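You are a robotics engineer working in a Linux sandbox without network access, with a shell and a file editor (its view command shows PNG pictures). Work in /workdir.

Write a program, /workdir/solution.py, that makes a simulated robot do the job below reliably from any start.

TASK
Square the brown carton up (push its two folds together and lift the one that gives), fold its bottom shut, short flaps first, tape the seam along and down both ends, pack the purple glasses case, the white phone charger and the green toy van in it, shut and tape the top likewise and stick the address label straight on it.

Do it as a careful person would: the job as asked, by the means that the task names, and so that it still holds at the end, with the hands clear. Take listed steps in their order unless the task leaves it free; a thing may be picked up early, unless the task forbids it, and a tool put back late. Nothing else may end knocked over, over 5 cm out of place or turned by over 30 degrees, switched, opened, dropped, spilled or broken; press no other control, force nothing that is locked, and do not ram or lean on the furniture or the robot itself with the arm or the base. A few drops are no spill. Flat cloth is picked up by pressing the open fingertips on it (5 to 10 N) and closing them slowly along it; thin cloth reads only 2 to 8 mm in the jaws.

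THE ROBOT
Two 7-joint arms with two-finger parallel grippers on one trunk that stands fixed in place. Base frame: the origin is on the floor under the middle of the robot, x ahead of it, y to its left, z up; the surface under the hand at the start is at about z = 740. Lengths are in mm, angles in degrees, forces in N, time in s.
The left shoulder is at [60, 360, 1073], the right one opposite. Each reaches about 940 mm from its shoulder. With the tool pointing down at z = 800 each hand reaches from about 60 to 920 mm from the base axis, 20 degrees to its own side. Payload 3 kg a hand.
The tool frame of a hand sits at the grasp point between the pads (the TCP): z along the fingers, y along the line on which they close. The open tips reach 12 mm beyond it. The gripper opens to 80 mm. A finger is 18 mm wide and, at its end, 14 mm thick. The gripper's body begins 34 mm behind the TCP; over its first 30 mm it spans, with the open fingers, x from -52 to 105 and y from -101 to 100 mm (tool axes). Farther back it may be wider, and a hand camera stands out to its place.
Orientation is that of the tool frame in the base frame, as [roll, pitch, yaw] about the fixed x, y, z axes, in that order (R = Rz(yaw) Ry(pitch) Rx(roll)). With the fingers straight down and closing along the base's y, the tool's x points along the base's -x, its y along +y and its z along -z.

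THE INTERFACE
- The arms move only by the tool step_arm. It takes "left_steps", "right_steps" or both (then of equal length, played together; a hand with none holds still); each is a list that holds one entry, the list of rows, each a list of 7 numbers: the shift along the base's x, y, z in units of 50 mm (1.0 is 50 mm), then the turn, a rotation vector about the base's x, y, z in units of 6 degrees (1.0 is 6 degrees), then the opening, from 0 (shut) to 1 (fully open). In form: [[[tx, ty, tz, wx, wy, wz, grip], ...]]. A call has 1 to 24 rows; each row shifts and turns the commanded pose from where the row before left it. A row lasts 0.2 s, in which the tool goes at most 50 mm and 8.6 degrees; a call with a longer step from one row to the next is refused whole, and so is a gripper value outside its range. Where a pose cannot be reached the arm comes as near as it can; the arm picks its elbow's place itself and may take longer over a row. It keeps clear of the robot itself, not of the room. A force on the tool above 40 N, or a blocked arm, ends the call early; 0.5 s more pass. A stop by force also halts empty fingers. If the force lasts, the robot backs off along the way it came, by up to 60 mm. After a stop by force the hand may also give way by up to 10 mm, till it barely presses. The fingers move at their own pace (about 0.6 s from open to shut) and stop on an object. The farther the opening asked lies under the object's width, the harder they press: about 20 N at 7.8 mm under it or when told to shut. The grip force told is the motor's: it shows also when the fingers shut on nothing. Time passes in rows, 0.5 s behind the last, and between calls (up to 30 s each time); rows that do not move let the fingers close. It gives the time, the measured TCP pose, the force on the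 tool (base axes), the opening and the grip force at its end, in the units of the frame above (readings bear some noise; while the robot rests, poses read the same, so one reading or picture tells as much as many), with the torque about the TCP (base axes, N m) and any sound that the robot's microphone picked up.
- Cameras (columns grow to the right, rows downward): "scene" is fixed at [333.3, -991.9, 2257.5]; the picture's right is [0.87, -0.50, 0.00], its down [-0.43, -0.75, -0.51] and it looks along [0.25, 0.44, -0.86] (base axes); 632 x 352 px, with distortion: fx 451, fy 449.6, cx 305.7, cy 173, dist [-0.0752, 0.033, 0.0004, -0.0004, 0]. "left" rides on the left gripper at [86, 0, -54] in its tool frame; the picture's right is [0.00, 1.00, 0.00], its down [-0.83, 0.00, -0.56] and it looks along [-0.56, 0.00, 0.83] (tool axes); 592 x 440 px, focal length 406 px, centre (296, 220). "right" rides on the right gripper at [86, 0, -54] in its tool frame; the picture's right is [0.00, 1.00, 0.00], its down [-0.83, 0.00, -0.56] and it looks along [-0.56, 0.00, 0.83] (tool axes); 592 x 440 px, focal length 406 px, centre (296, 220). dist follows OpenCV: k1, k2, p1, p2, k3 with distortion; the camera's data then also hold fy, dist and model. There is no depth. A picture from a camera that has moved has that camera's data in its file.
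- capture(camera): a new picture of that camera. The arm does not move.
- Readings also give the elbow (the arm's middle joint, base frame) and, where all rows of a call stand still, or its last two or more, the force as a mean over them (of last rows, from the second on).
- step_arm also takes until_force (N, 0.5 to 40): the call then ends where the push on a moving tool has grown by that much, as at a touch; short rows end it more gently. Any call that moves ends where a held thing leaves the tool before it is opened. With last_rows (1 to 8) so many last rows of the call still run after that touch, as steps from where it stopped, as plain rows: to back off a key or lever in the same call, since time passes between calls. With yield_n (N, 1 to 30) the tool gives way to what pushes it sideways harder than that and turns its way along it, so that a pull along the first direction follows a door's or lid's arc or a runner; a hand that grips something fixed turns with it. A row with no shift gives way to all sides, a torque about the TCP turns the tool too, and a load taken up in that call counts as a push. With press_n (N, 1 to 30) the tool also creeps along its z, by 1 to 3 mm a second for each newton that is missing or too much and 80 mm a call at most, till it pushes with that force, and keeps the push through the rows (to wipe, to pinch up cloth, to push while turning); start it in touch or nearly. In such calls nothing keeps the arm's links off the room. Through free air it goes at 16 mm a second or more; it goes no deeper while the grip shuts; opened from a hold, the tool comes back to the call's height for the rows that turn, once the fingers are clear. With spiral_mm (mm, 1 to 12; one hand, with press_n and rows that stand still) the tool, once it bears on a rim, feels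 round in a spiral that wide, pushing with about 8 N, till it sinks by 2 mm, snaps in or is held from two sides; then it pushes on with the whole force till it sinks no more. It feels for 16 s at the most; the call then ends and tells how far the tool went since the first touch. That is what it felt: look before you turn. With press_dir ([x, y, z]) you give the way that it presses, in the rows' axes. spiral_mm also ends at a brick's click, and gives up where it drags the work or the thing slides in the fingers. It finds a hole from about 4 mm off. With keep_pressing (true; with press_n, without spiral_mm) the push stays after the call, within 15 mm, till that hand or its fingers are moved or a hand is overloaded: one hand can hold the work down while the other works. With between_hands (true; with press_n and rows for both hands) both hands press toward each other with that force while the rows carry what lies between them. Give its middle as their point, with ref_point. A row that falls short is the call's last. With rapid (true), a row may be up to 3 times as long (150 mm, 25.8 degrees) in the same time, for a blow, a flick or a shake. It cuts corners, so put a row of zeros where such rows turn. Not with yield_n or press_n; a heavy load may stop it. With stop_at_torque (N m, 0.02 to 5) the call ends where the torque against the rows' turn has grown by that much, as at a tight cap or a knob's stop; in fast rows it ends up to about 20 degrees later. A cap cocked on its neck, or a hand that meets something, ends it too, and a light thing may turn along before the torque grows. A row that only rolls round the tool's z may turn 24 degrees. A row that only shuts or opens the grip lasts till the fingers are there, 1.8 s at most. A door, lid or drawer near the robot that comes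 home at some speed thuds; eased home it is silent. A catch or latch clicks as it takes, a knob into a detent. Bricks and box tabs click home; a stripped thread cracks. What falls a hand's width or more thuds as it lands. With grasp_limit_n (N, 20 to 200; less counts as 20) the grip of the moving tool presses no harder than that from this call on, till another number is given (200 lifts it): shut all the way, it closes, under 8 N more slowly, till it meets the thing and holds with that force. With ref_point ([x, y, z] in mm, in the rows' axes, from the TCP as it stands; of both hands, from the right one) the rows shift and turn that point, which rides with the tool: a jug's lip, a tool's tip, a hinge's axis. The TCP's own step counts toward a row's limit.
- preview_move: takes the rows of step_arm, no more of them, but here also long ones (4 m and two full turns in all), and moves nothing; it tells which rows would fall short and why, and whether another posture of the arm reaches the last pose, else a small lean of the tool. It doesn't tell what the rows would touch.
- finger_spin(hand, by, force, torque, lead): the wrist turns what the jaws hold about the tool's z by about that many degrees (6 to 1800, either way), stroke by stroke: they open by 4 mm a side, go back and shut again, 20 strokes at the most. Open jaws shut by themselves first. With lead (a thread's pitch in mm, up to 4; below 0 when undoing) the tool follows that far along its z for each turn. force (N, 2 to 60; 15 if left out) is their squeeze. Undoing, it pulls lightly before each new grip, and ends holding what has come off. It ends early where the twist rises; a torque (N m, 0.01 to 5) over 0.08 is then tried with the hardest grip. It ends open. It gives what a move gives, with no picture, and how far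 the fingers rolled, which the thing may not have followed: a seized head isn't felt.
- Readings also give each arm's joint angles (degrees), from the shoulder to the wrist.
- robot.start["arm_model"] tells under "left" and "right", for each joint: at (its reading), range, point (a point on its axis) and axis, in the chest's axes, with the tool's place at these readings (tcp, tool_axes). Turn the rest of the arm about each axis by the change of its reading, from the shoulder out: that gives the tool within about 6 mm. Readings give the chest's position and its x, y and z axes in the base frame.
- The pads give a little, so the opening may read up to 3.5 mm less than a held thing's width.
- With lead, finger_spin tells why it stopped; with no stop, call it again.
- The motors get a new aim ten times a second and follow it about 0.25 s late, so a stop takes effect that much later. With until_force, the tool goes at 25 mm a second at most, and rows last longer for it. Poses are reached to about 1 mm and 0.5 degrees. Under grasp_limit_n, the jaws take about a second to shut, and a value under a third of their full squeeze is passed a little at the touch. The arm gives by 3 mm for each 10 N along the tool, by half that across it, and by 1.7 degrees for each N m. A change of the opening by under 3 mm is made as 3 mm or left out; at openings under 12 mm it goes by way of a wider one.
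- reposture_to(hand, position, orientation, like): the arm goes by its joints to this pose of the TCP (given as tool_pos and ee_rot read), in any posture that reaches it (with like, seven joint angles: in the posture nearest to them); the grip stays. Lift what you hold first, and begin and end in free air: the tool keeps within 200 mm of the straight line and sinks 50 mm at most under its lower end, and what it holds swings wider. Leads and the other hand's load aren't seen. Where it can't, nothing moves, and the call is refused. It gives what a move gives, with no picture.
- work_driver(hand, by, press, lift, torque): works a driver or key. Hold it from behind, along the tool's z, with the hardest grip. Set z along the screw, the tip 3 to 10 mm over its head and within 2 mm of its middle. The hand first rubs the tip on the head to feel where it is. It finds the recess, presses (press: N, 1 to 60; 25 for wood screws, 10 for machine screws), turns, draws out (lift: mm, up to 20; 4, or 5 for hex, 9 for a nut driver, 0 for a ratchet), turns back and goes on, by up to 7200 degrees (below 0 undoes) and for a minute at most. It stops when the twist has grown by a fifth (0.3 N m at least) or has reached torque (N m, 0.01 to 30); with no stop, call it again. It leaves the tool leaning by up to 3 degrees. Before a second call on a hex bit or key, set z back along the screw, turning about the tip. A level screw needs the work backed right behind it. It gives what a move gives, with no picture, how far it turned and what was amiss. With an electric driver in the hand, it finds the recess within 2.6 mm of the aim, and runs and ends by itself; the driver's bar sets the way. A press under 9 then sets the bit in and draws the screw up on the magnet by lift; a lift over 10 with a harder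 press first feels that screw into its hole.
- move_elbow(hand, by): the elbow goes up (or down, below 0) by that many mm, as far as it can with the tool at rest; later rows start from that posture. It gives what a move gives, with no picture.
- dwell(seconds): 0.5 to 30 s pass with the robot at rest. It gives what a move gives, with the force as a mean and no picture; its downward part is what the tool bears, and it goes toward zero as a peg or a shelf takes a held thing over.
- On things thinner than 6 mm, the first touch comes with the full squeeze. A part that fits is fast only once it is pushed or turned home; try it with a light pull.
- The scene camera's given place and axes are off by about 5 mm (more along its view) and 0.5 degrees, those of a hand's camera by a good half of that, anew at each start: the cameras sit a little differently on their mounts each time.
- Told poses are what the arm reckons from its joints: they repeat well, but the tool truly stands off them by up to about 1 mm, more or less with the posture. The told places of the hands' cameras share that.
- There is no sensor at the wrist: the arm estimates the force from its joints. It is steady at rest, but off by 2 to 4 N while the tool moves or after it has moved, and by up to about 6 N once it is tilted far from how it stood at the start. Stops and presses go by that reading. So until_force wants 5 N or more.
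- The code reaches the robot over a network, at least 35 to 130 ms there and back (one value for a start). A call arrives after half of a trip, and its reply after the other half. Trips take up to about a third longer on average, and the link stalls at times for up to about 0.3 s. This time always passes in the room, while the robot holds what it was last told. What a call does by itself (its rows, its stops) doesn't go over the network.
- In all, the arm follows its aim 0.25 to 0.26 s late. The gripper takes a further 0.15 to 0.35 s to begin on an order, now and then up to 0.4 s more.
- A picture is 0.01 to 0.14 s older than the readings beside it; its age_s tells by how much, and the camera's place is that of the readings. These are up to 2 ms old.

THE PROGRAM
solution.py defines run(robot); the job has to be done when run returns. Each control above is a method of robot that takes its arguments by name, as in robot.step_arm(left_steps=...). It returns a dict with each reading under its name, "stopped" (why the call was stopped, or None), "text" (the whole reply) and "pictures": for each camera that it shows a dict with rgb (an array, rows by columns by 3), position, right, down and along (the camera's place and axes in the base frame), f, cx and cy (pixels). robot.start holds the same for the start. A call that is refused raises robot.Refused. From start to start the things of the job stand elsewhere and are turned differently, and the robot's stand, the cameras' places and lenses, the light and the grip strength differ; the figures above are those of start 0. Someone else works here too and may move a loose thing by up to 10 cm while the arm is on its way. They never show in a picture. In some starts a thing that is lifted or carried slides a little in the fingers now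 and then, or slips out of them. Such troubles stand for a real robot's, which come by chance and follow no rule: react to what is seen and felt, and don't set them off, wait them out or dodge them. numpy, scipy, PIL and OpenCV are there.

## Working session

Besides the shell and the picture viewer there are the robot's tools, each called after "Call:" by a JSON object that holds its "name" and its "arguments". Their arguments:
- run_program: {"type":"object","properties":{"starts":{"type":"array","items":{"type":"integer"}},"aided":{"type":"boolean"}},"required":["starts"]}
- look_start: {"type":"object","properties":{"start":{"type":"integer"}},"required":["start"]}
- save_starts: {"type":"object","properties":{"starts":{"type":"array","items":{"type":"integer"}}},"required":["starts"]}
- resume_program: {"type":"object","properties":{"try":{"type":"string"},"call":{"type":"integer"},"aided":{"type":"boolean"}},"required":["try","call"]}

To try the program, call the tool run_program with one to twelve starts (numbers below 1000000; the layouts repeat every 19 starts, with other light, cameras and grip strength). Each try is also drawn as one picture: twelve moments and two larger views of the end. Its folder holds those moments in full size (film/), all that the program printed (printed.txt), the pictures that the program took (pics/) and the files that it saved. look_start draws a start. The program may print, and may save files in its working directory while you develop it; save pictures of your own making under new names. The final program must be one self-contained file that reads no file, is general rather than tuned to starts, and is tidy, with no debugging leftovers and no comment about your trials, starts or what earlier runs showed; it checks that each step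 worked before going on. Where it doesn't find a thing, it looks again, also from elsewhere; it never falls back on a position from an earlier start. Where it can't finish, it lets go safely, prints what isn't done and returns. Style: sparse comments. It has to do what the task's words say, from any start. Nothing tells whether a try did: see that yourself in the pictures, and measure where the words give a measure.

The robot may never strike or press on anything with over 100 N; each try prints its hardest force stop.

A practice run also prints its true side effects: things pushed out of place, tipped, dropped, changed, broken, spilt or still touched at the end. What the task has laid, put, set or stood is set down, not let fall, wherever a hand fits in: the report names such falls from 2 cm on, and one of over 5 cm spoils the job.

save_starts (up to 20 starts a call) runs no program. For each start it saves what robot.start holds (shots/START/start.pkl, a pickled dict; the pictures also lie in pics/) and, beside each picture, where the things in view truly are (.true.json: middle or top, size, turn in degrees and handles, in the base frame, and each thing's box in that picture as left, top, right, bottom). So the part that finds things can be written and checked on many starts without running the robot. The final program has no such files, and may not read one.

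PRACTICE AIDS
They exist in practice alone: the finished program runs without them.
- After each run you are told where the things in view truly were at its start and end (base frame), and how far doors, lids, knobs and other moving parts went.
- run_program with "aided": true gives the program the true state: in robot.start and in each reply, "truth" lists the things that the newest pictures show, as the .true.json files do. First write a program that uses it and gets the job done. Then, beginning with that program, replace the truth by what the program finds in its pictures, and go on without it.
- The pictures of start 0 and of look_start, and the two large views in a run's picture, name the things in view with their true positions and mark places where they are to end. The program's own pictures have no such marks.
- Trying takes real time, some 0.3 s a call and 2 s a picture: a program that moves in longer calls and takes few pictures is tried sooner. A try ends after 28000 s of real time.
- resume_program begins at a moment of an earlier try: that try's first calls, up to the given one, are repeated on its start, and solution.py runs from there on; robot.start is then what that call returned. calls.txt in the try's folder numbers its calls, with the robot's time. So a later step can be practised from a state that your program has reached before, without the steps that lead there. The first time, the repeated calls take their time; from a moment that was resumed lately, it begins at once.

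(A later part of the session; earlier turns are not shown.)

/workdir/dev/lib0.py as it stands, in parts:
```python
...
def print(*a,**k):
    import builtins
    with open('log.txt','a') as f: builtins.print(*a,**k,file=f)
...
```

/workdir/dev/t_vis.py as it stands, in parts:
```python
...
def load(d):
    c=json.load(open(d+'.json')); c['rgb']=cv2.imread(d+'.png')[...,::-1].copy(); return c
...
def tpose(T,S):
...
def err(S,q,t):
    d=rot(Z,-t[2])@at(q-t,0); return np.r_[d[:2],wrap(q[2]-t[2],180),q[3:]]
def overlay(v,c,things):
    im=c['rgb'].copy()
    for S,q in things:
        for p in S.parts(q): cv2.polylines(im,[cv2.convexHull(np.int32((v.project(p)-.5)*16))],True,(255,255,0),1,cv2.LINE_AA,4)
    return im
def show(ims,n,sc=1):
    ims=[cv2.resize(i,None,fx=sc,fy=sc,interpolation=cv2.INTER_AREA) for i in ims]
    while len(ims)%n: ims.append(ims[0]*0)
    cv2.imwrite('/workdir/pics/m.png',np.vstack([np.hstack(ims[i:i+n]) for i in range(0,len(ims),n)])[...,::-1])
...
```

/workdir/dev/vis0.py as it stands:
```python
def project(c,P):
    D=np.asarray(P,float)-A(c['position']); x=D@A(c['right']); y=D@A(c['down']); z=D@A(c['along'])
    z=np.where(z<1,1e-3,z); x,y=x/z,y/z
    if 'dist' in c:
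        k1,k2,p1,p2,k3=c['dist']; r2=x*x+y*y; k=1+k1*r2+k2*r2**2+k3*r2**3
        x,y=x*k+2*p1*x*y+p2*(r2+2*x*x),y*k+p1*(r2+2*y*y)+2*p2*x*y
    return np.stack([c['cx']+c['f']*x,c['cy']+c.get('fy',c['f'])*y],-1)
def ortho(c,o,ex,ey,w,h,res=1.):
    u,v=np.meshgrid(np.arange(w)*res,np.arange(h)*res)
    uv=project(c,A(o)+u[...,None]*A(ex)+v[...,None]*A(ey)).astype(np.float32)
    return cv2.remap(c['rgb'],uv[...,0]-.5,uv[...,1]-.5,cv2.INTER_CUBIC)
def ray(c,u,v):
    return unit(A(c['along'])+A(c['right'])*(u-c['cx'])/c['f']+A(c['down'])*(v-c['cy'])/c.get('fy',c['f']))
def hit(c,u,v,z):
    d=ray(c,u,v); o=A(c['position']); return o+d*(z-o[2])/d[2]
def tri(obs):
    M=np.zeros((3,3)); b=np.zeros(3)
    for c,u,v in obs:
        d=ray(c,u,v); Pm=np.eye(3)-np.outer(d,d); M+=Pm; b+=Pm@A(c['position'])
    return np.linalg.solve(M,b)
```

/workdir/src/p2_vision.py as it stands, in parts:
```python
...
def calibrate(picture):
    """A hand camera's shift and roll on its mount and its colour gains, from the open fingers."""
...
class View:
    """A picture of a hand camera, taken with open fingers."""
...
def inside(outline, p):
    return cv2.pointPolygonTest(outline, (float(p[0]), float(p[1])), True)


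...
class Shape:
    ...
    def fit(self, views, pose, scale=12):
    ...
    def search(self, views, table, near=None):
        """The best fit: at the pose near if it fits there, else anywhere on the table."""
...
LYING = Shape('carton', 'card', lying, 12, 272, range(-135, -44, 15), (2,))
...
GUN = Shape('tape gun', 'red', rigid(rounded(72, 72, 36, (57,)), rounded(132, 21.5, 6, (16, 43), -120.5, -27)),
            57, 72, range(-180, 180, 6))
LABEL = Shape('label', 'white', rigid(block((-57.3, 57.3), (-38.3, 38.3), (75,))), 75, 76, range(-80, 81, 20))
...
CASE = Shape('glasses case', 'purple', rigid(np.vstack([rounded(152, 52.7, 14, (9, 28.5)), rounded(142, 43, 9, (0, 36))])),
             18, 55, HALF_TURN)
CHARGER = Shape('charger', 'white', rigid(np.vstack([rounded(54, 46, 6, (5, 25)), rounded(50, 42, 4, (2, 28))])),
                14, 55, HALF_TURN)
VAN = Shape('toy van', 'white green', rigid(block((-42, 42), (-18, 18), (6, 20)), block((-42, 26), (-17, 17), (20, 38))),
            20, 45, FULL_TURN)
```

```bash
cd /workdir; sed -n 330,700p src/p4_job.py
```

```text
    def fold_bottom_long_flaps(self):
        self.fold_long_flaps(at(self.site, HIGH_RIM), np.eye(3), (0, 0))
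        self.pose['carton'] = np.r_[self.site[:2], 0, 47, 47]

    def fold_top(self):
        a = self.arms
        middle, G = self.watch(OPEN_BOX, LOW_RIM + FLAP)
        middle, across = at(middle, LOW_RIM), G @ Y
        long_flaps = self.pose['carton'][3:5]
        a.move('left', (middle + vec(-70, 300, 200), down(Y, -30)))
        R = down(-across)
        for s, angle in zip((1, -1), self.pose['carton'][5:7]):
            out = s * G @ X
            hinge = middle + HALF_LONG * out + 15 * across
            top = hinge - 70 * sin(angle) * out
            a.move('right', (top + 130 * Z, R, 50), (top + 66 * Z,), step=30)
            self.tuck('right', hinge, out, R, 128)
        R = down(-across, 12)
        p = middle - 62 * across + (BOARD / 2 + 13) * Z
        a.move('right', (p + 110 * Z, R, 80), (p + 50 * Z,), step=30)
        a.move('right', (p,), step=8)
        self.fold_long_flaps(middle, G, long_flaps, -70)
        self.pose['carton'] = np.r_[self.pose['carton'][:3], 47, 47]

    # ------------------------------------------------------------ taping

    def gun_grasp(self, pose):
        return placed(GUN_GRIP, pose), down(level(pose[2] + 180))

    def take_gun(self):
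        a = self.arms

        def hover(pose):
            p, R = self.gun_grasp(pose)
            return {'right': (p + R @ vec(10, 0, -170), R)}

        for _ in range(4):
            p, R = self.gun_grasp(self.close_in(GUN, hover, 1000))
            a.move('right', (p + 60 * Z, R, 50))
            if not a.move('right', (p,), until_force=12):
                a.shut('right')
            if self.holds('right', GUN_HANDLE + 1):
                self.holding['right'] = GUN
                a.move('right', (p + 130 * Z,), step=20)
                if self.holds('right', GUN_HANDLE + 1):
                    return
                del self.holding['right']
            a.move('right', (None, None, 50, 4), (p + 130 * Z,), step=20)
        raise Trouble('the tape gun could not be picked up')

    def return_gun(self):
        p, R = self.gun_grasp(self.pose['tape gun'])
        self.arms.move('right', (p + 130 * Z, R), turn=6)
        self.lower('right', p)
        self.release('right', 50, 130)

    def tape(self, shape, rim):
        """Lays one strip up the far end, along the seam and down the near end, and cuts it off."""
        a = self.arms
        top = rim + 1.5 * BOARD
        middle, G = self.watch(shape, top)
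        middle, along, across = at(middle, top), G @ X, G @ Y
        if min(self.pose['carton'][3:5]) < 32:
            raise Trouble('the long flaps stand open')

        def gun(x, z, pitch, y=0):
            axes = G @ np.column_stack([(cos(pitch), 0, -sin(pitch)), (sin(pitch), 0, cos(pitch)), -Y])
            return middle + G @ vec(x, y, z) + axes @ (GUN_GRIP - GUN_ROLLER), axes * (-1, 1, -1)

        span = middle - (80 - max(0, self.near_edge + 95 - middle[0])) * along
        a.go(left=a.path('left', span + 100 * Z, down(-along), 80), right=[(a.p('right') - 130 * Y,)])
        a.move('left', (span + 9 * Z,), step=10)
        self.holding['left'] = shape
        self.take_gun()
        far, near = HALF_LONG + 3.75, -HALF_LONG + .25
        a.move('right', (at(middle, max(1000, top + 72)) + vec(80, -340, 0), gun(0, 0, 60)[1]),
               gun(far + 40, -20, 92, -140), gun(far + 30, -55, 95), turn=7)
        a.heard = ''
        a.move('right', gun(far + 9, -55, 97), (None, None, None, 2), step=5)
        a.move('right', gun(far + 9, -2, 97), gun(far + 8, 8, 95), gun(far + 4, 14, 92), step=5)
        a.move('right', gun(far - 8, 15, 88), gun(far - 20, 12, 85), step=4, turn=3)
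        a.move('right', gun(far - 55, 11, 82), step=6)
        if 'rip' not in a.heard:
            raise Trouble('the tape did not take')
        R = down(across, -45)
        p = middle + 62 * across - R @ vec(9, 0, 12)
        a.move('left', (a.p('left') + 30 * Z,), (a.p('left') + 130 * across + 70 * Z,),
               (p + 30 * across + 60 * Z, R, 80), (p + 6 * Z,), step=25)
        a.move('left', (p - 4 * Z,), step=4)
        a.move('right', gun(far - 100, 10, 45), gun(0, 8, 32), step=8, turn=4)
        a.move('right', gun(near + 5, 8, 32), step=10)
        a.move('right', *(gun(near - 9 * sin(t), 9 * cos(t), 32 - t / 6) for t in (0, 22, 45, 68, 90)), step=4, turn=3)
        a.move('right', gun(near - 7, -5, 17), gun(near - 7, -42, 17), step=6)
        for pitch in (35, 48, 53, 58, 62):
            a.move('right', gun(near + 5 - max(12, 27 * cos(112 - pitch)), -42, pitch), step=6, turn=3)
            if 'snap' in a.heard:
                break
        else:
            raise Trouble('the tape was not cut')
        a.move('right', gun(near - 50, -45, pitch), step=6)
        a.move('right', gun(near - 60, 40, 45), gun(near - 40, 60, 30, -260))
        self.return_gun()
        a.back_off('left', 70)
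        del self.holding['left']
        self.pose['carton'] = np.r_[self.pose['carton'][:3], 88, 88]

    def tape_bottom(self):
        self.tape(BOTTOM_UP, HIGH_RIM)

    def tape_top(self):
        self.tape(SHUT_BOX, LOW_RIM)

    # ------------------------------------------------------------ packing

    def turn_over(self):
        """Takes the carton between both hands by its long walls and rolls it onto its taped bottom."""
        a = self.arms
        middle, G = self.watch(BOTTOM_UP, HIGH_RIM + BOARD)
        if min(self.pose['carton'][3:5]) < 72:
            raise Trouble('the tape does not hold the bottom shut')
        start, end = at(middle, TABLE + 110), at(self.site, TABLE + 77.5)

        def hug(centre, G, roll, squeeze=5):
            lean = np.interp(roll, (0, 70, 110, 180), (35, 0, 0, -25))
            camera, corner, poses = G @ rot(Y, roll) @ -Z, -9 if lean > 0 else 9, []
            for s in (1, -1):
                out = s * G @ Y
                R = frame(camera * sin(lean) - out * cos(lean), camera)
                contact = centre + (HALF_SHORT + BOARD / 2 - squeeze) * out + corner * camera
                poses.append((contact - R @ vec(corner, 0, 12), R, 80))
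            return poses

        a.both([[(p + 230 * Z, down(SIDE[h] * Y, -25)) for h, (p, _, _) in zip(HANDS, hug(start, G, 0, -70))],
                hug(start + 60 * Z, G, 0, -45), hug(start, G, 0, -15)])
        a.both([hug(start, G, 0)], step=5)
        if min(a.force('left')[1], -a.force('right')[1]) < 4:
            raise Trouble('the hands do not feel the carton between them')
        high = at(middle, TABLE + 205)
        way = [hug(high, G, 0)]
        for roll in range(10, 181, 10):
            k = roll / 180
            way.append(hug(high + at(end - start, 0) * k, rot(Z, self.pose['carton'][2] * (1 - k)), roll))
        a.both(way, step=20, turn=6)
        G = np.eye(3)
        a.both([hug(end + 12 * Z, G, 180)], step=20)
        a.both([hug(end - 2 * Z, G, 180), hug(end - Z, G, 180, -10)], step=4)
        a.both([hug(end + 30 * Z, G, 180, -70), hug(end + 200 * Z, G, 180, -110)])
        a.both([[(at(end, 1120) + vec(-30, s * 260, 0), down(-s * Y)) for s in (1, -1)]])
        self.pose['carton'] = np.r_[end[:2], 0, 0, 0, 0, 0]

    def spread_top(self):
        """Bends both long top flaps outward to make room for the hand."""
        a = self.arms
        for _ in range(3):
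            middle, G = self.watch(OPEN_BOX, LOW_RIM + FLAP)
            angles = self.pose['carton'][3:5]
            if max(angles) < -35:
                return

            def pushing(angle, r, lift=0):
                poses = []
                for s, k in zip((1, -1), np.broadcast_to(angle, 2)):
                    out = s * G @ Y
                    R = down(out, -12)
                    contact = (at(middle, LOW_RIM + BOARD + lift) + HALF_SHORT * out + r * (Z * cos(k) + out * sin(k))
                               + BOARD / 2 * (Z * sin(k) - out * cos(k)))
                    poses.append((contact - R @ vec(9, 0, 12), R, 0))
                return poses

            first = np.minimum(-angles - 12, 20)
            a.both([pushing(first, 66, 80), pushing(first, 66)], step=25)
            a.both([pushing(k, 62) for k in (25, 45, 65, 82, 97, 75, 50, 35)] + [pushing(35, 62, 70)], step=12)
            self.pose['carton'][3:5] = -48
        raise Trouble('the top flaps do not stay open')

    def pack(self, item, end):
        """Sets an item down in the carton's middle, or beside it and pushes it on toward that end."""
        a = self.arms
        over = LOW_RIM + FLAP + 60
        for _ in range(3):
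            others = self.others(item.name, open=self.pose['carton'])
            if self.pick(item, others, True, over):
                break
            self.park(item, others, self.site[1] + 200, over)
        else:
            raise Trouble(f'there is no room to take the {item.name}')
        a.move('left', (at(a.p('left'), over),))
        middle, G = self.watch(OPEN_BOX, LOW_RIM + FLAP, ('right',), 280)
        middle = middle - 11 * G @ Y
        R = down(-G @ Y, item.LEAN)
        a.travel('left', at(middle, over), R)
        roll = 14 * abs(end)
        height = TABLE + BOARD + item.grip * cos(roll) + item.width / 2 * sin(roll)
        p, rolled = at(middle, height) + 23 * end * G @ X, rot(G @ Y, -end * roll) @ R
        a.move('left', (at(middle, height + 40),), step=20)
        a.move('left', (p + 18 * Z, rolled), step=8, turn=4)
        self.lower('left', p)
        self.release('left', item.gap, 22)
        if end:
            beside = at(middle, TABLE + 33) - 14 * end * G @ X
            a.move('left', (at(middle, TABLE + 75), R), (beside + 42 * Z, R, 0, 5), step=12, turn=4)
            a.move('left', (beside,), step=10)
            a.move('left', (None, None, 80, 6), (beside + 26 * end * G @ X,), (at(middle, TABLE + 45), R, 60), step=6)
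        a.move('left', (at(middle, over + 30), R, 80), step=30)
        if not self.find(item.shape, [self.view('left')]):
            raise Trouble(f'the {item.name} is not seen in the carton')
        x, y, _ = G.T @ (at(self.pose.pop(item.name), 0) - middle)
        if abs(x - 88 * end) > 25 or abs(y) > 60:
            raise Trouble(f'the {item.name} is not in its place in the carton')

    def pack_charger(self):
        self.pack(ITEMS[0], -1)

    def pack_van(self):
        self.pack(ITEMS[1], 1)

    def pack_case(self):
        self.pack(ITEMS[2], 0)

    # ------------------------------------------------------------ labelling

    def label_pinch(self, pose, z):
        """The pose that holds the label's near third bent up, the rest lying at this pose and height."""
        d = level(pose[2])
        R = frame(d * cos(50) - Z * sin(50), np.cross(Z, d))
        return at(pose, z) - 19 * d - 35 * R[:, 2], R

    def peel_label(self):
        a = self.arms

        def hover(pose):
            d = level(pose[2])
            return {'left': (at(pose, TABLE + 215) - 110 * d, down(-d))}

        pose = self.close_in(LABEL, hover, TABLE + 215)
        d = level(pose[2])
        p, R = self.label_pinch(pose, TABLE + 75.5)
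        astride = at(pose, TABLE + 74) - 41 * d - 12 * R[:, 2]
        a.move('left', (astride - 25 * d + 110 * Z, R, 28))
        a.move('left', (astride - 25 * d,), step=25)
        a.move('left', (astride,), step=6)
        a.move('left', (p, R, 0, 6), (None, None, 0, 4))
        self.holding['left'] = LABEL
        a.move('left', (p - 10 * d + 40 * Z,), step=6)
        a.move('left', (p - 50 * d + 150 * Z,), step=12)

    def stick_label(self):
        a = self.arms
        top = LOW_RIM + 1.5 * BOARD
        middle, G = self.watch(SHUT_BOX, top, ('right',), 200)
        if min(self.pose['carton'][3:5]) < 72:
            raise Trouble('the tape does not hold the top shut')
        along, across = G @ X, G @ Y
        centre = at(middle, top) - 13 * along - 43 * across
        p, R = self.label_pinch(np.r_[centre[:2], self.pose['carton'][2]], top + 1)
        press = down(along, -18)

        def pressing(x, y, z):
            return centre + G @ vec(x, y, z) - press @ vec(9, 0, 12), press

        a.go(left=[(p + 12 * along + 110 * Z, R)], right=a.path('right', *pressing(150, -120, 230), 80))
        a.move('left', (p + 14 * along + 62 * Z,), step=15)
        a.move('left', (p + 10 * along + 25 * Z,), (p,), step=5)
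        a.move('right', pressing(110, 68, 120), pressing(70, 68, 50), pressing(46, 68, 8), step=30)
        a.move('right', pressing(46, 68, -5), step=4)
        a.move('left', (None, None, 14, 4), (p - 8 * along - 8 * Z,), (p - 60 * along - 8 * Z,), step=4)
        a.move('left', (p - 90 * along + 60 * Z,), (p + vec(-90, 260, 120),))
        del self.holding['left']
        a.move('right', pressing(46, 68, 25), step=15)
        for x in (42, 4, -22, -44):
            a.move('right', (*pressing(x, 0, 25), 30), pressing(x, 0, 6), step=20)
            a.move('right', pressing(x, 0, -5), (None, None, None, 2), pressing(x, 0, 6), pressing(x, 0, 25), step=5)
        self.pose['label'] = np.r_[centre[:2], self.pose['carton'][2]]
        self.watch(STUCK_LABEL, top)
        if abs(wrap(self.pose['label'][2] - self.pose['carton'][2], 180)) > 6:
            raise Trouble('the label is askew')

    def steps(self):
        return (('find the things', self.survey), ('make room', self.clear_table), ('open the carton', self.open_carton),
                ('stand it up', self.stand_up), ('square it', self.square),
                ('fold the short bottom flaps', self.fold_bottom_short_flaps),
                ('fold the long bottom flaps', self.fold_bottom_long_flaps), ('tape the bottom', self.tape_bottom),
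                ('turn the carton over', self.turn_over), ('spread its top flaps', self.spread_top),
                ('pack the charger', self.pack_charger), ('pack the van', self.pack_van), ('pack the case', self.pack_case),
                ('fold the top shut', self.fold_top), ('tape the top', self.tape_top),
                ('peel the label off', self.peel_label), ('stick the label on', self.stick_label))

    def let_go(self):
        pass


def run(robot):
    job = Job(robot)
    steps = job.steps()
    for i, (_, step) in enumerate(steps):
        try:
            step()
        except Trouble as why:
            print(f'Stopped: {why}. Not done:', ', '.join(name for name, _ in steps[i:]))
            job.let_go()
            return
    print('The carton is packed, taped and labelled.')
```

```bash
cd /workdir; cat dev/off.py; cat dev/kin.py; cat dev/lay.py; cat dev/t_vis.py; cat dev/mm.py dev/lg; nproc
```

```text
import pickle,sys
exec(open('/workdir/dev/lib0.py').read()); exec(open('/workdir/dev/kin.py').read())
S=pickle.load(open('/workdir/shots/9/start.pkl','rb'))
ARM={h:Arm(S,h) for h in('left','right')}
def best(h,p,R,n=12,seed=0):
    a=ARM[h]; rng=np.random.default_rng(seed); out=[]
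    for i in range(n):
        q0=a.at if i==0 else np.clip(a.at+rng.normal(0,1,7)*A(40,30,40,30,70,50,80),a.lo,a.hi)
        q,e=a.ik(A(p),R,q0,center=20)
        if e<2: out.append((a.margin(q),q))
    return sorted(out,key=lambda x:-x[0])
exec(open('/workdir/dev/vis0.py').read())
import glob
def rundir(n): return sorted(glob.glob('/workdir/runs/*'))[-1] if n=='last' else glob.glob(f'/workdir/runs/{n:03d}_*')[0]
def load(n,name):
    d=rundir(n); c=json.load(open(f'{d}/{name}.json')); c['rgb']=cv2.imread(f'{d}/{name}.png')[...,::-1].copy(); return c
def show(im): cv2.imwrite('/workdir/pics/m.png',np.ascontiguousarray(im[...,::-1]))
def grid(im,x0,y0,res,step=10):
    im=im.copy()
    for x in range(int(np.ceil(x0/step))*step,int(x0+im.shape[1]*res),step):
        u=int((x-x0)/res); cv2.line(im,(u,0),(u,8),(255,255,0),1)
        if x%(2*step)==0: cv2.putText(im,str(x),(u-10,20),0,.35,(255,255,0),1)
        for y in range(int(np.ceil(y0/step))*step,int(y0+im.shape[0]*res),step): cv2.circle(im,(u,int((y-y0)/res)),1,(255,255,0),-1)
    for y in range(int(np.ceil(y0/step))*step,int(y0+im.shape[0]*res),step):
        if y%(2*step)==0: cv2.putText(im,str(y),(0,int((y-y0)/res)+4),0,.35,(255,255,0),1)
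    return im
import builtins; print=builtins.print
def track(h,poses,q0=None,verbose=True,center=6):
    a=ARM[h]; q=a.at if q0 is None else A(q0); p,R=a.fk(q); out=[]
    for P,Q in poses:
        rv=Rot.from_matrix(Q@R.T).as_rotvec(); n=int(max(np.linalg.norm(P-p)/40,np.degrees(np.linalg.norm(rv))/8))+1
        for i in range(1,n+1):
            q,e=a.ik(p+(P-p)*i/n,Rot.from_rotvec(rv*i/n).as_matrix()@R,q,it=12,center=center)
        q,e=a.ik(A(P),Q,q,it=20)
        p,R=A(P),Q; out.append((q,e))
        if verbose: print(h[0],A(P),np.round(q).astype(int),'err %.0f margin %.0f'%(e,a.margin(q)))
    return out
class Arm:
    """Kinematics from robot.start['arm_model']."""
    def __init__(s,start,h):
        m=start['arm_model'][h]
        C=A(start['chest axes']).T; c=A(start['chest position'])
        s.at=A(m['at']); s.lo,s.hi=A(m['range']).T
        s.pt=A(m['point'])@C.T+c; s.ax=np.array([unit(a) for a in A(m['axis'])@C.T])
        s.tcp=C@A(m['tcp'])+c; s.R0=Rot.from_matrix(C@A(m['tool_axes']).T).as_matrix()
    def fk(s,q,full=False):
        R=np.eye(3); t=np.zeros(3); P=[]; W=[]
        Rs=Rot.from_rotvec(s.ax*np.radians(q-s.at)[:,None]).as_matrix()
        for p,a,Ri in zip(s.pt,s.ax,Rs):
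            P.append(R@p+t); W.append(R@a)
            t=t+R@(p-Ri@p); R=R@Ri
        p=R@s.tcp+t; R=R@s.R0
        return (p,R,np.array(P),np.array(W)) if full else (p,R)
    def ik(s,p,R,q0,it=60,center=0.0):
        q=A(q0).copy()
        for i in range(it):
            pp,RR,P,W=s.fk(q,True)
            e=np.r_[(p-pp)/300,Rot.from_matrix(R@RR.T).as_rotvec()]
            err=np.linalg.norm(e)
            if err<1e-3 and (center==0 or i>it//2): break
            J=np.vstack([np.cross(W,pp-P).T/300,W.T])
            free=np.ones(7)
            for _ in range(3):
                Jf=J*free; Ji=Jf.T@np.linalg.inv(Jf@Jf.T+1e-3*np.eye(6))
                dq=np.degrees(Ji@(e*min(1,.4/max(err,1e-9))))
                if center and i<it*.7:
                    u=(q-(s.lo+s.hi)/2)/((s.hi-s.lo)/2)
                    dq+=(np.eye(7)-Ji@Jf)@(-center*u**5*free)
                bad=((q+dq<s.lo)|(q+dq>s.hi))&(free>0)
                if not bad.any(): break
                free[bad]=0
            q=np.clip(q+dq,s.lo,s.hi)
        return q,err*300
    def margin(s,q): return np.minimum(q-s.lo,s.hi-q).min()
import json,numpy as np,glob,cv2,pickle
def things(n):
    T={}
    for f in glob.glob(f'/workdir/shots/{n}/pics/*.true.json'):
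        for t in json.load(open(f))['things']: T.setdefault(t['name'],t)
    if 'brown carton' not in T:
        t=T['brown carton left wall']; ax=np.array(t['axis']); yaw=np.degrees(np.arctan2(ax[0],-ax[1])); u=np.array([np.cos(np.radians(yaw)),np.sin(np.radians(yaw)),0])
        T['brown carton']=dict(centre=(np.array(t['pivot'])-50*u-8*np.array([0,0,1])).tolist(),yaw=round(yaw),foot_top_z=[t['pivot'][2]-10])
    return T
def rect(c,s,yaw):
    a=np.radians(yaw); u=np.array([np.cos(a),np.sin(a)]); v=np.array([-u[1],u[0]])
    return np.array([np.array(c[:2])+i*s[0]/2*u+j*s[1]/2*v for i,j in((1,1),(1,-1),(-1,-1),(-1,1))])
if __name__=='__main__':
    M=np.full((4*330,5*290,3),255,np.uint8)
    for n in range(19):
        T=things(n); ox,oy=(n%5)*290,(n//5)*330
        P=lambda p:np.int32([[ox+(420-q[1])/4.6,oy+(1150-q[0])/2.3*.5+20] for q in p])
        c=T['brown carton']; a=np.radians(c['yaw']); u=np.array([np.cos(a),np.sin(a)])
        s=f"{n:2d} fold {np.array(c['centre'][:2])-120*u} yaw {c['yaw']} z {c['foot_top_z'][0]}".replace('  ',' ')
        cv2.polylines(M,[P(rect(np.array(c['centre'][:2])+85*u,(410,272),c['yaw']))],True,(0,100,160))
        for k,col in(('purple glasses case',(160,0,160)),('white phone charger',(90,90,90)),('green toy van',(0,160,0)),('address label',(255,0,0)),('red tape gun',(0,0,255))):
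            if k in T:
                t=T[k]; s+=' | %s %d,%d,%d'%(k.split()[-1][:4],*t['centre'][:2],t['yaw'])
                cv2.polylines(M,[P(rect(t['centre'],t['size'],t['yaw']))],True,col)
        cv2.polylines(M,[P(rect((640,-110),(247,177),0))],True,(200,200,200))
        cv2.putText(M,str(n),(ox+5,oy+15),0,.5,(0,0,0))
        print(s)
    cv2.imwrite('/workdir/pics/m.png',np.vstack([M[i*330:i*330+190] for i in range(4)]))
import pickle,json,glob,sys,time
for f in('p1_base','p2_vision'): exec(open(f'/workdir/src/{f}.py').read())
np.set_printoptions(precision=1,suppress=True,linewidth=200)
def load(d):
    c=json.load(open(d+'.json')); c['rgb']=cv2.imread(d+'.png')[...,::-1].copy(); return c
NAMES={'purple glasses case':CASE,'white phone charger':CHARGER,'green toy van':VAN,'address label':LABEL,'red tape gun':GUN}
def tpose(T,S):
    if S is LYING:
        w=T['brown carton left wall']; yaw=np.degrees(np.arctan2(w['axis'][0],-w['axis'][1])); 
        if 'brown carton' in T: c=vec(T['brown carton']['centre'])+85*level(T['brown carton']['yaw']); yaw=T['brown carton']['yaw']
        else: c=vec(w['pivot'])+35*level(yaw)
        return vec(c[0],c[1],yaw,2)
    k=[k for k in NAMES if NAMES[k] is S][0]; t=T[k]; c=vec(t['centre']); y=t['yaw']
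    if S is GUN: c=c+rot(Z,y)@vec(34,8,0)
    if S is LABEL: y+=90
    if S is CHARGER: y+=90
    return vec(c[0],c[1],y)
def err(S,q,t):
    d=rot(Z,-t[2])@at(q-t,0); return np.r_[d[:2],wrap(q[2]-t[2],180),q[3:]]
def overlay(v,c,things):
    im=c['rgb'].copy()
    for S,q in things:
        for p in S.parts(q): cv2.polylines(im,[cv2.convexHull(np.int32((v.project(p)-.5)*16))],True,(255,255,0),1,cv2.LINE_AA,4)
    return im
def show(ims,n,sc=1):
    ims=[cv2.resize(i,None,fx=sc,fy=sc,interpolation=cv2.INTER_AREA) for i in ims]
    while len(ims)%n: ims.append(ims[0]*0)
    cv2.imwrite('/workdir/pics/m.png',np.vstack([np.hstack(ims[i:i+n]) for i in range(0,len(ims),n)])[...,::-1])
if __name__=='__main__':
  for st in (19,22,26,32,33,35):
    D=f'/workdir/runs/035_start{st}/'; P={n:load(D+n) for n in('L1','R1','R2','R3','I0','I1','I2','L2')}
    cal={'L':calibrate(P['L1']),'R':calibrate(P['R1'])}; cal['I']=cal['L']
    V={n:View(c,cal[n[0]]) for n,c in P.items()}; T={}
    for c in P.values(): T.update(c['truth'])
    print(st,cal['L'][0],cal['R'][0])
    for S,ns in((CASE,'L1'),(CASE,'I0'),(CHARGER,'L1'),(CHARGER,'I1'),(VAN,'L1'),(VAN,'I2'),(LABEL,'L1'),(LABEL,'L2'),(GUN,'R2'),(GUN,'R3'),(LYING,'L1 R1')):
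        t0=time.time(); s,q=S.search([V[n] for n in ns.split()])
        print('  ',S.name[-5:],ns,'%.2f'%s,None if q is None else err(S,q,tpose(T,S)),'%.1fs'%(time.time()-t0),end=';')
    print()
import sys,glob,os
from PIL import Image,ImageDraw
# usage: mm.py cols scale glob...
os.path.exists("/workdir/pics/m.png") and os.remove("/workdir/pics/m.png")
cols=int(sys.argv[1]); sc=float(sys.argv[2]); fs=[]
for n in sys.argv[3:]: fs+=sorted(glob.glob(f'/workdir/runs/{n}.png'))
ims=[Image.open(f).convert('RGB') for f in fs]
w=int(max(i.width for i in ims)*sc); h=int(max(i.height for i in ims)*sc)
M=Image.new('RGB',(w*cols,h*((len(ims)+cols-1)//cols)))
for j,(f,im) in enumerate(zip(fs,ims)):
    im=im.resize((int(im.width*sc),int(im.height*sc)),Image.LANCZOS); ImageDraw.Draw(im).text((3,3),f[14:-4].replace('start',''),fill=(255,255,0))
    M.paste(im,(w*(j%cols),h*(j//cols)))
M.save('/workdir/pics/m.png'); print(len(ims),M.size)
#!/bin/bash
d=$(ls -d /workdir/runs/* | tail -1); cat $d/log.txt
2
```

View /workdir/start0/pics/000_scene.png

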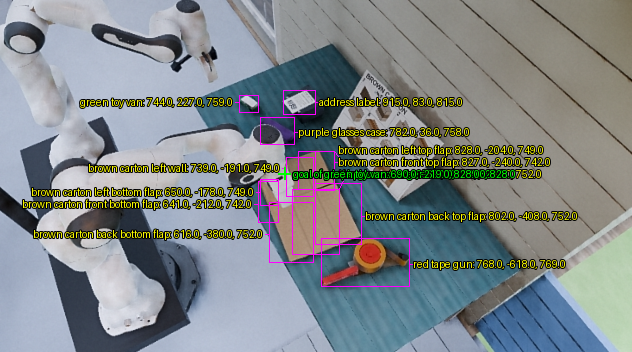

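```bash
cd /workdir; cat > dev/t_vis2.py <<'E'
exec(open('/workdir/dev/t_vis.py').read().split("if __name__")[0])
for st in (19,22,26,32,33,35):
    D=f'/workdir/runs/035_start{st}/'; P={n:load(D+n) for n in('L1','R1','R2','R3','I0','I1','I2','L2')}
    cal={'L':calibrate(P['L1']),'R':calibrate(P['R1'])}; cal['I']=cal['L']
    V={n:View(c,cal[n[0]]) for n,c in P.items()}; T={}
    for c in P.values(): T.update(c['truth'])
    views=[V['L1'],V['R1']]
    table=cv2.convexHull(np.float32(np.vstack([v.table() for v in views])))
    print(st,'edge',next(x for x in range(400,800) if inside(table,(x,-150))>0),table[:,0].min(0),table[:,0].max(0), P['L1']['position'],P['R1']['position'])
    for S in (LYING,GUN,LABEL,CASE,VAN,CHARGER):
        t0=time.time(); s,q=S.search(views,table)
        print('  ',S.name[-5:],'%.2f'%s,None if q is None else err(S,q,tpose(T,S)),end=';')
    print()
E
python3 dev/t_vis2.py; cat dev/lib0.py | head -40
```

```text
19 edge 542 [ 541.1 -612.6] [1021.4  380.9] [598.7, 110.5, 1152.4] [598.0, -299.2, 1152.1]
   arton 0.95 [-2.7 -0.  -0.4  3.2];   e gun 0.00 None;   label 0.89 [-0.7  0.4 -0.1];    case 0.97 [ 0.4 -0.8  0.1];   y van 0.92 [ 0.4 -1.1 -1.1];   arger 0.94 [-7.9 -1.1  0.7];
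22 edge 539 [ 537.7 -601.8] [1013.3  398.4] [600.2, 110.9, 1152.4] [599.0, -299.1, 1151.8]
   arton 0.91 [-0.4 -2.8 -0.3  2. ];   e gun 0.00 None;   label 0.82 [ 1.3 -1.7 -0.4];    case 0.88 [ 0.1 -1.4 -0.7];   y van 0.91 [-0.6 -2.9 -3. ];   arger 0.95 [-5.9  0.5  0.3];
26 edge 541 [ 540.4 -643.6] [1011.6  377. ] [598.9, 110.0, 1151.4] [600.0, -299.7, 1151.4]
   arton 0.93 [0.5 1.2 0.4 1.8];   e gun 0.00 None;   label 0.82 [-320.4  189.    31. ];    case 0.96 [-0.4  1.7 -0.1];   y van 0.94 [-0.1 -2.4  0.3];   arger 0.95 [-6.3 -1.6 -0.4];
32 edge 541 [ 539.6 -612. ] [1016.3  428.4] [600.1, 109.4, 1150.1] [599.9, -300.0, 1151.1]
   arton 0.93 [ 0.7 -0.   0.3  1.6];   e gun 0.00 None;   label 0.91 [-0.5 -0.2  0.2];    case 0.97 [ 0.3  0.1 -0.3];   y van 0.90 [0.9 1.  0.4];   arger 0.95 [-7.7 -1.6 -0.8];
33 edge 590 [ 589.1 -647.2] [1015.7  458.7] [598.9, 109.2, 1151.6] [599.4, -300.2, 1151.7]
   arton 0.92 [ 0.1 -0.5 -0.2  1.2];   e gun 0.00 None;   label 0.97 [  30.2 -190.    21.9];    case 0.97 [-1.2  0.9  0.2];   y van 0.88 [ 3.4  0.3 -3. ];   arger 0.95 [-8.6  1.1 -0.4];
35 edge 541 [ 540.  -647.3] [1011.4  382.4] [598.1, 110.4, 1151.8] [599.7, -301.4, 1152.0]
   arton 0.91 [ 0.4  0.6 -0.1  2.1];   e gun 0.00 None;   label 0.93 [-1.5  1.5 -0.2];    case 0.79 [ 0.7  1.6 -0.2];   y van 0.94 [-0.1  1.4  0.3];   arger 0.92 [-5.8 -1.2 -0.4];
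import numpy as np, cv2, json
from scipy.spatial.transform import Rotation as Rot

A=lambda *v: np.array(v[0] if len(v)==1 else v,float)
def unit(v): v=np.asarray(v,float); return v/np.linalg.norm(v)
def rot(axis,deg): return Rot.from_rotvec(unit(axis)*np.radians(deg)).as_matrix()
def frame(z,x=None,y=None):
    z=unit(z)
    if x is not None:
        x=unit(np.asarray(x,float)-z*np.dot(x,z)); y=np.cross(z,x)
    else:
        y=unit(np.asarray(y,float)-z*np.dot(y,z)); x=np.cross(y,z)
    return np.column_stack([x,y,z])
X,Y,Z=np.eye(3)
DOWN=frame(-Z,x=-X)
np.set_printoptions(precision=1,suppress=True,linewidth=200)

class Halt(Exception): pass
class Bot:
    def __init__(s,robot):
        s.robot=robot; s.r=robot.start
        s.grip={h:s.r[h+'_finger_gap']/80 for h in('left','right')}
        for h in s.grip:
            if s.r[h+'_grasp_force']>5: s.grip[h]=0
        s.cmd={}; s.sync()
    def sync(s,*hs):
        for h in hs or('left','right'): s.cmd[h]=(s.pos(h),s.ori(h))
    def cp(s,h): return s.cmd[h][0].copy()
    def cr(s,h): return s.cmd[h][1].copy()
    def pos(s,h): return A(s.r[h+'_tool_pos'])
    def ori(s,h): return Rot.from_euler('xyz',s.r[h+'_ee_rot'],degrees=True).as_matrix()
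    def force(s,h): return A(s.r[h+'_ft_force'])
    def rows(s,h,way,step=40,turn=7):
        p,R=s.cmd[h]; g=s.grip[h]; out=[]
        for w in way:
            q=p if w[0] is None else A(w[0]); Q=R if len(w)<2 or w[1] is None else w[1]
            g2=g if len(w)<3 or w[2] is None else w[2]/80
            rv=np.degrees(Rot.from_matrix(Q@R.T).as_rotvec())
            n=max(1,int(np.ceil(max(np.linalg.norm(q-p)/step,np.linalg.norm(rv)/turn))))
            if len(w)>3: n=max(n,w[3])
```

```bash
cd /workdir; python3 dev/lay.py; python3 - <<'E'
import json
print(json.dumps(json.load(open('/workdir/shots/0/pics/000_scene.true.json')))[:3500])
E
```

```text
 0 fold [ 750.70077212 -107.16783175] yaw -98.0 z 740.0 | case 782,36,115 | char 649,32,61 | van 744,227,109 | labe 915,83,-87 | gun 768,-618,-8
 1 fold [ 732.16221868 -111.82306964] yaw -80.0 z 740.0 | case 601,-3,-114 | char 724,218,82 | van 729,80,-132 | labe 860,94,-101
 2 fold [662.0594259 -68.65791429] yaw -85 z 740.0 | case 773,156,-98 | char 628,61,-18 | van 662,226,-12 | labe 879,119,-81
 3 fold [735. -65.] yaw -90.0 z 740.0 | case 772,22,69 | char 627,19,-128 | van 809,180,50 | labe 875,55,-90
 4 fold [665.90571123 -94.01827658] yaw -89.0 z 740.0 | case 645,13,10 | char 663,119,-102 | van 670,193,-166 | labe 815,106,-102
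 5 fold [735. -65.] yaw -90 z 740.0 | case 750,209,165 | char 586,60,-84 | van 751,-32,0 | labe 875,55,-90
 6 fold [ 735. -165.] yaw -90.0 z 740.0 | case 706,-63,-179 | char 687,76,103 | van 788,75,22 | labe 875,-45,-90
 7 fold [ 760.5434554 -101.37964723] yaw -107 z 740.0 | case 629,53,166 | char 634,162,-127 | van 776,132,7 | labe 907,40,-121
 8 fold [790.0424172 -86.23688551] yaw -110.0 z 740.0 | case 655,12,13 | char 642,143,14 | van 785,108,24 | labe 894,23,-81
 9 fold [735. -65.] yaw -90.0 z 740.0 | case 675,5,2 | char 598,195,123 | van 699,145,-99 | labe 875,55,-90 | gun 749,-596,10
10 fold [ 721.2278642 -108.47739913] yaw -81.0 z 740.0 | case 644,-7,17 | char 675,161,162 | van 782,77,70 | labe 888,115,-76
11 fold [718.38362454 -9.55879695] yaw -100 z 740.0 | case 647,77,-8 | char 618,172,-45 | van 703,211,-92 | labe 885,97,-96
12 fold [ 674.1879396 -100.07310076] yaw -92.0 z 740.0 | case 660,-13,12 | char 681,91,157 | van 654,221,-148 | labe 864,43,-73
13 fold [778.00415395 -67.97034882] yaw -111.0 z 740.0 | case 659,89,126 | char 743,290,-79 | van 632,232,-151 | labe 797,100,-96
14 fold [6.76541311e+02 5.43363771e-01] yaw -85.0 z 740.0 | case 726,109,-27 | char 753,244,-110 | van 836,256,99 | labe 952,202,-100
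15 fold [ 735. -115.] yaw -90.0 z 740.0 | case 675,-45,2 | char 695,33,5 | van 696,146,132 | labe 875,5,-90
16 fold [ 640.39546239 -119.14471444] yaw -64.0 z 740.0 | case 657,-10,-11 | char 638,228,46 | van 722,131,5 | labe 843,54,-120
17 fold [ 735. -165.] yaw -90.0 z 740.0 | case 737,104,-166 | char 680,-72,-105 | van 781,-38,-8 | labe 875,-45,-90 | gun 749,-696,10
18 fold [ 681.16221868 -145.82306964] yaw -80.0 z 740.0 | case 759,-33,22 | char 594,-55,34 | van 735,140,68 | labe 892,65,-90
{"time_s": 0.0, "things": [{"name": "brown carton", "centre": [734.0, -226.0, 742.0], "size": [240.0, 101.0, 4.0], "yaw": -98.0, "tilt": 0, "foot_top_z": [740.0, 743.0]}, {"name": "purple glasses case", "centre": [782.0, 36.0, 758.0], "size": [150.0, 54.0, 36.0], "yaw": 115.0, "tilt": 0, "foot_top_z": [740.0, 776.0], "box": [260, 117, 294, 144]}, {"name": "brown carton inside", "top": [690.0, -219.0, 828.0], "size": [228.0, 158.0], "yaw": -98.0}, {"name": "white phone charger", "centre": [649.0, 32.0, 754.0], "size": [46.0, 68.0, 28.0], "yaw": 61.0, "tilt": 0, "foot_top_z": [740.0, 768.0]}, {"name": "green toy van", "centre": [744.0, 227.0, 759.0], "size": [84.0, 39.0, 38.0], "yaw": 109.0, "tilt": 0, "foot_top_z": [740.0, 778.0], "box": [239, 95, 258, 112]}, {"name": "address label", "centre": [915.0, 83.0, 815.0], "size": [76.0, 114.0, 0.0], "yaw": -87.0, "tilt": 0, "foot_top_z": [814.0, 816.0], "box": [283, 90, 315, 114]}, {"name": "brown carton back bottom flap", "centre": [616.0, -380.0, 752.0], "handles": [[576.0, -414.0, 752.0]], "moves": "turns", "axis": [-0.15, -0.99, 0.0], "pivot": [659.0, -386.0, 752.0], "now": 0.0, "shut_open": [90.0, 0.0], "box": [269, 202, 313, 262]}, {"name": "brown carton back wall", "centre": [709.0, -394.0, 752.0], "moves": "turns", "axis": [-0.99, 0.15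, 0.0], "pivot": [692.0, -513.0, 750.0], "now": 178.0, "shut_open": [90.0, 0.0], "box": [292, 189, 339, 254]}, {"name": "brown carton front bottom flap", "centre": [641.0, -212.0, 742.0], "handles": [[613.0, -168.0, 742.0]], "moves": "turns", "axis": [0.15, 0.99, 0.0], "pivot": [684.0, -218.0, 742.0], "now": 0.0, "shut_open": [90.0, 0.0], "box": [258, 181, 278, 222]}, {"name": "brown carton left bottom flap", "centre": [650.0, -178.0, 749.0], "handles": [[612.0, -200.0, 750.0]], "moves": "turns", "axis": [-0.15, -0.99, 0.03], "pivot": [693.0, -184.0, 749.0], "now": 0.0, "shut_open": [90.0, 0.0], "box": [260, 179, 278, 205]}, {"name": "brown carton left wall", "centre": [739.0, -191.0, 749.0], "moves": "turns", "axis": [-0.99, 0.15, 0.0], "pivot": [727.0, -275.0, 750.0], "now": 2.0, "shut_open": [90.0, 0.0], "box": [286, 157, 313, 196]}, {"name": "brown carton back top flap", "centre": [802.0, -408.0, 752.0], "handles": [[836.0, -413.0, 752.0]], "moves": "turns", "axis": [0.15, 0.99, 0.0], "pivot": [759.0, -401.0, 752.0], "now": 0.0, "shut_open": [90.0, 0.0], "box": [315, 183, 361, 244]}, {"name": "brown carton front top flap", "centre": [827.0, -240.0, 742.0], "handles": [[861.0, -245.0, 742.0]], "moves": "turns", "axis": [-0.15, -0.99, 0.0], "pivot": [784.0, -233.0, 742.0], "now": 0.0, "shut_open": [90.0, 0.0], "box": [315, 151, 334, 190]}, {"name": "brown carton left top flap", "centre": [828.0, -204.0, 749.0], "handles": [[863.0, -209.0, 749.0]], "moves": "turns", "axis": [0.15, 0.99, -0.03], "pivot": [786.0, -198.0, 749.0], "now": 0.0, "shut_open": [90.0, 0.0], "box": [298, 151, 334, 189]}, {"name": "red tape gun", "centre": [768.0, -618.0, 769.0], "size": [307.0, 125.0, 58.0], "yaw": -8.0, "tilt": 0, "foot_top_z": [740.0, 798.0], "handles": [[673.0, -623.0, 769.0]],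 "box": [321, 238, 409, 286]}]}
```

```bash
cd /workdir; cat > dev/t_vis3.py <<'E'
exec(open('/workdir/dev/t_vis.py').read().split("if __name__")[0])
ims=[]
for st in (26,33):
    D=f'/workdir/runs/035_start{st}/'; P={n:load(D+n) for n in('L1','R1','R2','R3','I0','I1','I2','L2')}
    cal={'L':calibrate(P['L1']),'R':calibrate(P['R1'])}; cal['I']=cal['L']
    V={n:View(c,cal[n[0]]) for n,c in P.items()}; T={}
    for c in P.values(): T.update(c['truth'])
    views=[V['L1'],V['R1']]
    table=cv2.convexHull(np.float32(np.vstack([v.table() for v in views])))
    th=[(S,S.search(views,table)[1]) for S in (LYING,LABEL,CASE,VAN,CHARGER)]
    print(th[1][1], LABEL.fit(views,tpose(T,LABEL)))
    for n in ('L1','R1'): ims.append(overlay(V[n],P[n],th))
show(ims,2,.8)
E
python3 dev/t_vis3.py
```

```text
[729.7 366.    0. ] (np.float64(0.8991567256273139), array([905. ,  37.4, -31. ]))
[948.8   9.6  11.9] (np.float64(0.9130921258276263), array([949.8, 203.4,  -9.5]))
```

View /workdir/pics/m.png

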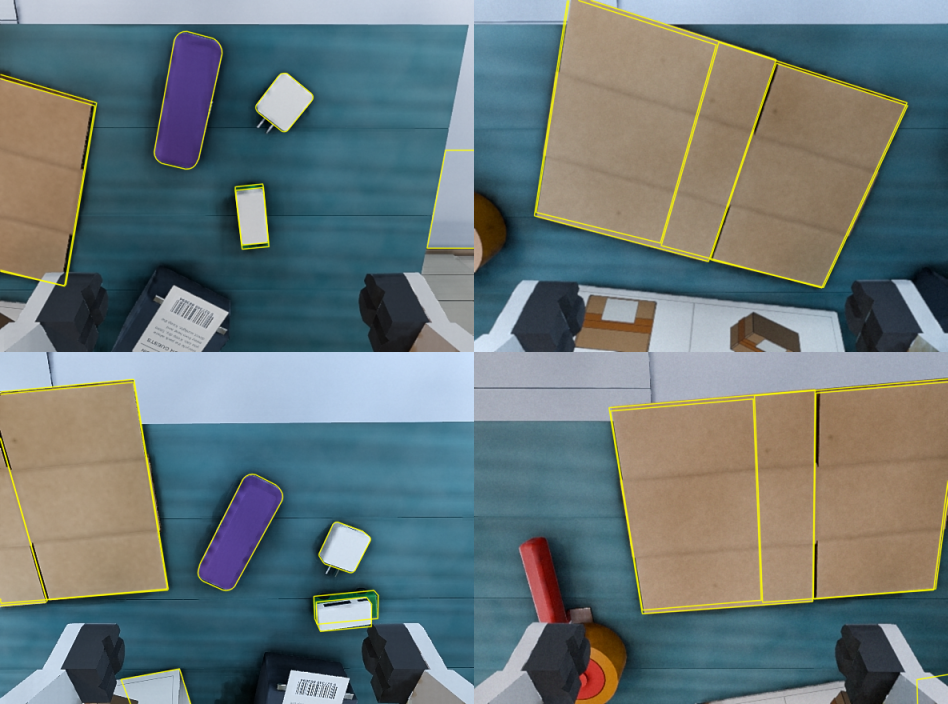

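```bash
cd /workdir; python3 - <<'E'
import json,numpy as np,cv2
for n in('L1','R1','R2','R3','I0','L2'):
    c=json.load(open(f'runs/035_start19/{n}.json')); print(n,np.round(c['position']),np.round(c['along'],2))
c=json.load(open('shots/0/pics/000_left.json')); print(c)
E
python3 - <<'E'
import cv2,numpy as np
ims=[cv2.resize(cv2.imread(f'/workdir/shots/{n}/pics/000_left.png'),None,fx=.5,fy=.5,interpolation=cv2.INTER_AREA) for n in (0,3,7,13,14,16)]+[cv2.resize(cv2.imread(f'/workdir/runs/035_start{n}/L2.png'),None,fx=.5,fy=.5,interpolation=cv2.INTER_AREA) for n in (22,26,33)]
cv2.imwrite('/workdir/pics/m.png',np.vstack([np.hstack(ims[i:i+3]) for i in (0,3,6)]))
E
```

```text
L1 [ 599.  110. 1152.] [ 0.29 -0.   -0.96]
R1 [ 598. -299. 1152.] [ 0.29  0.   -0.96]
R2 [ 598. -599. 1103.] [ 0.38  0.   -0.93]
R3 [ 670. -622.  952.] [ 0.56 -0.08 -0.82]
I0 [746. 115. 942.] [ 0.24 -0.51 -0.83]
L2 [752. 180. 984.] [ 0.47 -0.25 -0.85]
{'position': [498.5, 176.6, 1137.2], 'right': [0.0006, 1.0, 0.0007], 'down': [0.8263, -0.0008, 0.5632], 'along': [0.5632, 0.0002, -0.8263], 'f': 406.1, 'cx': 296.0, 'cy': 220.0, 'age_s': 0.031}
```

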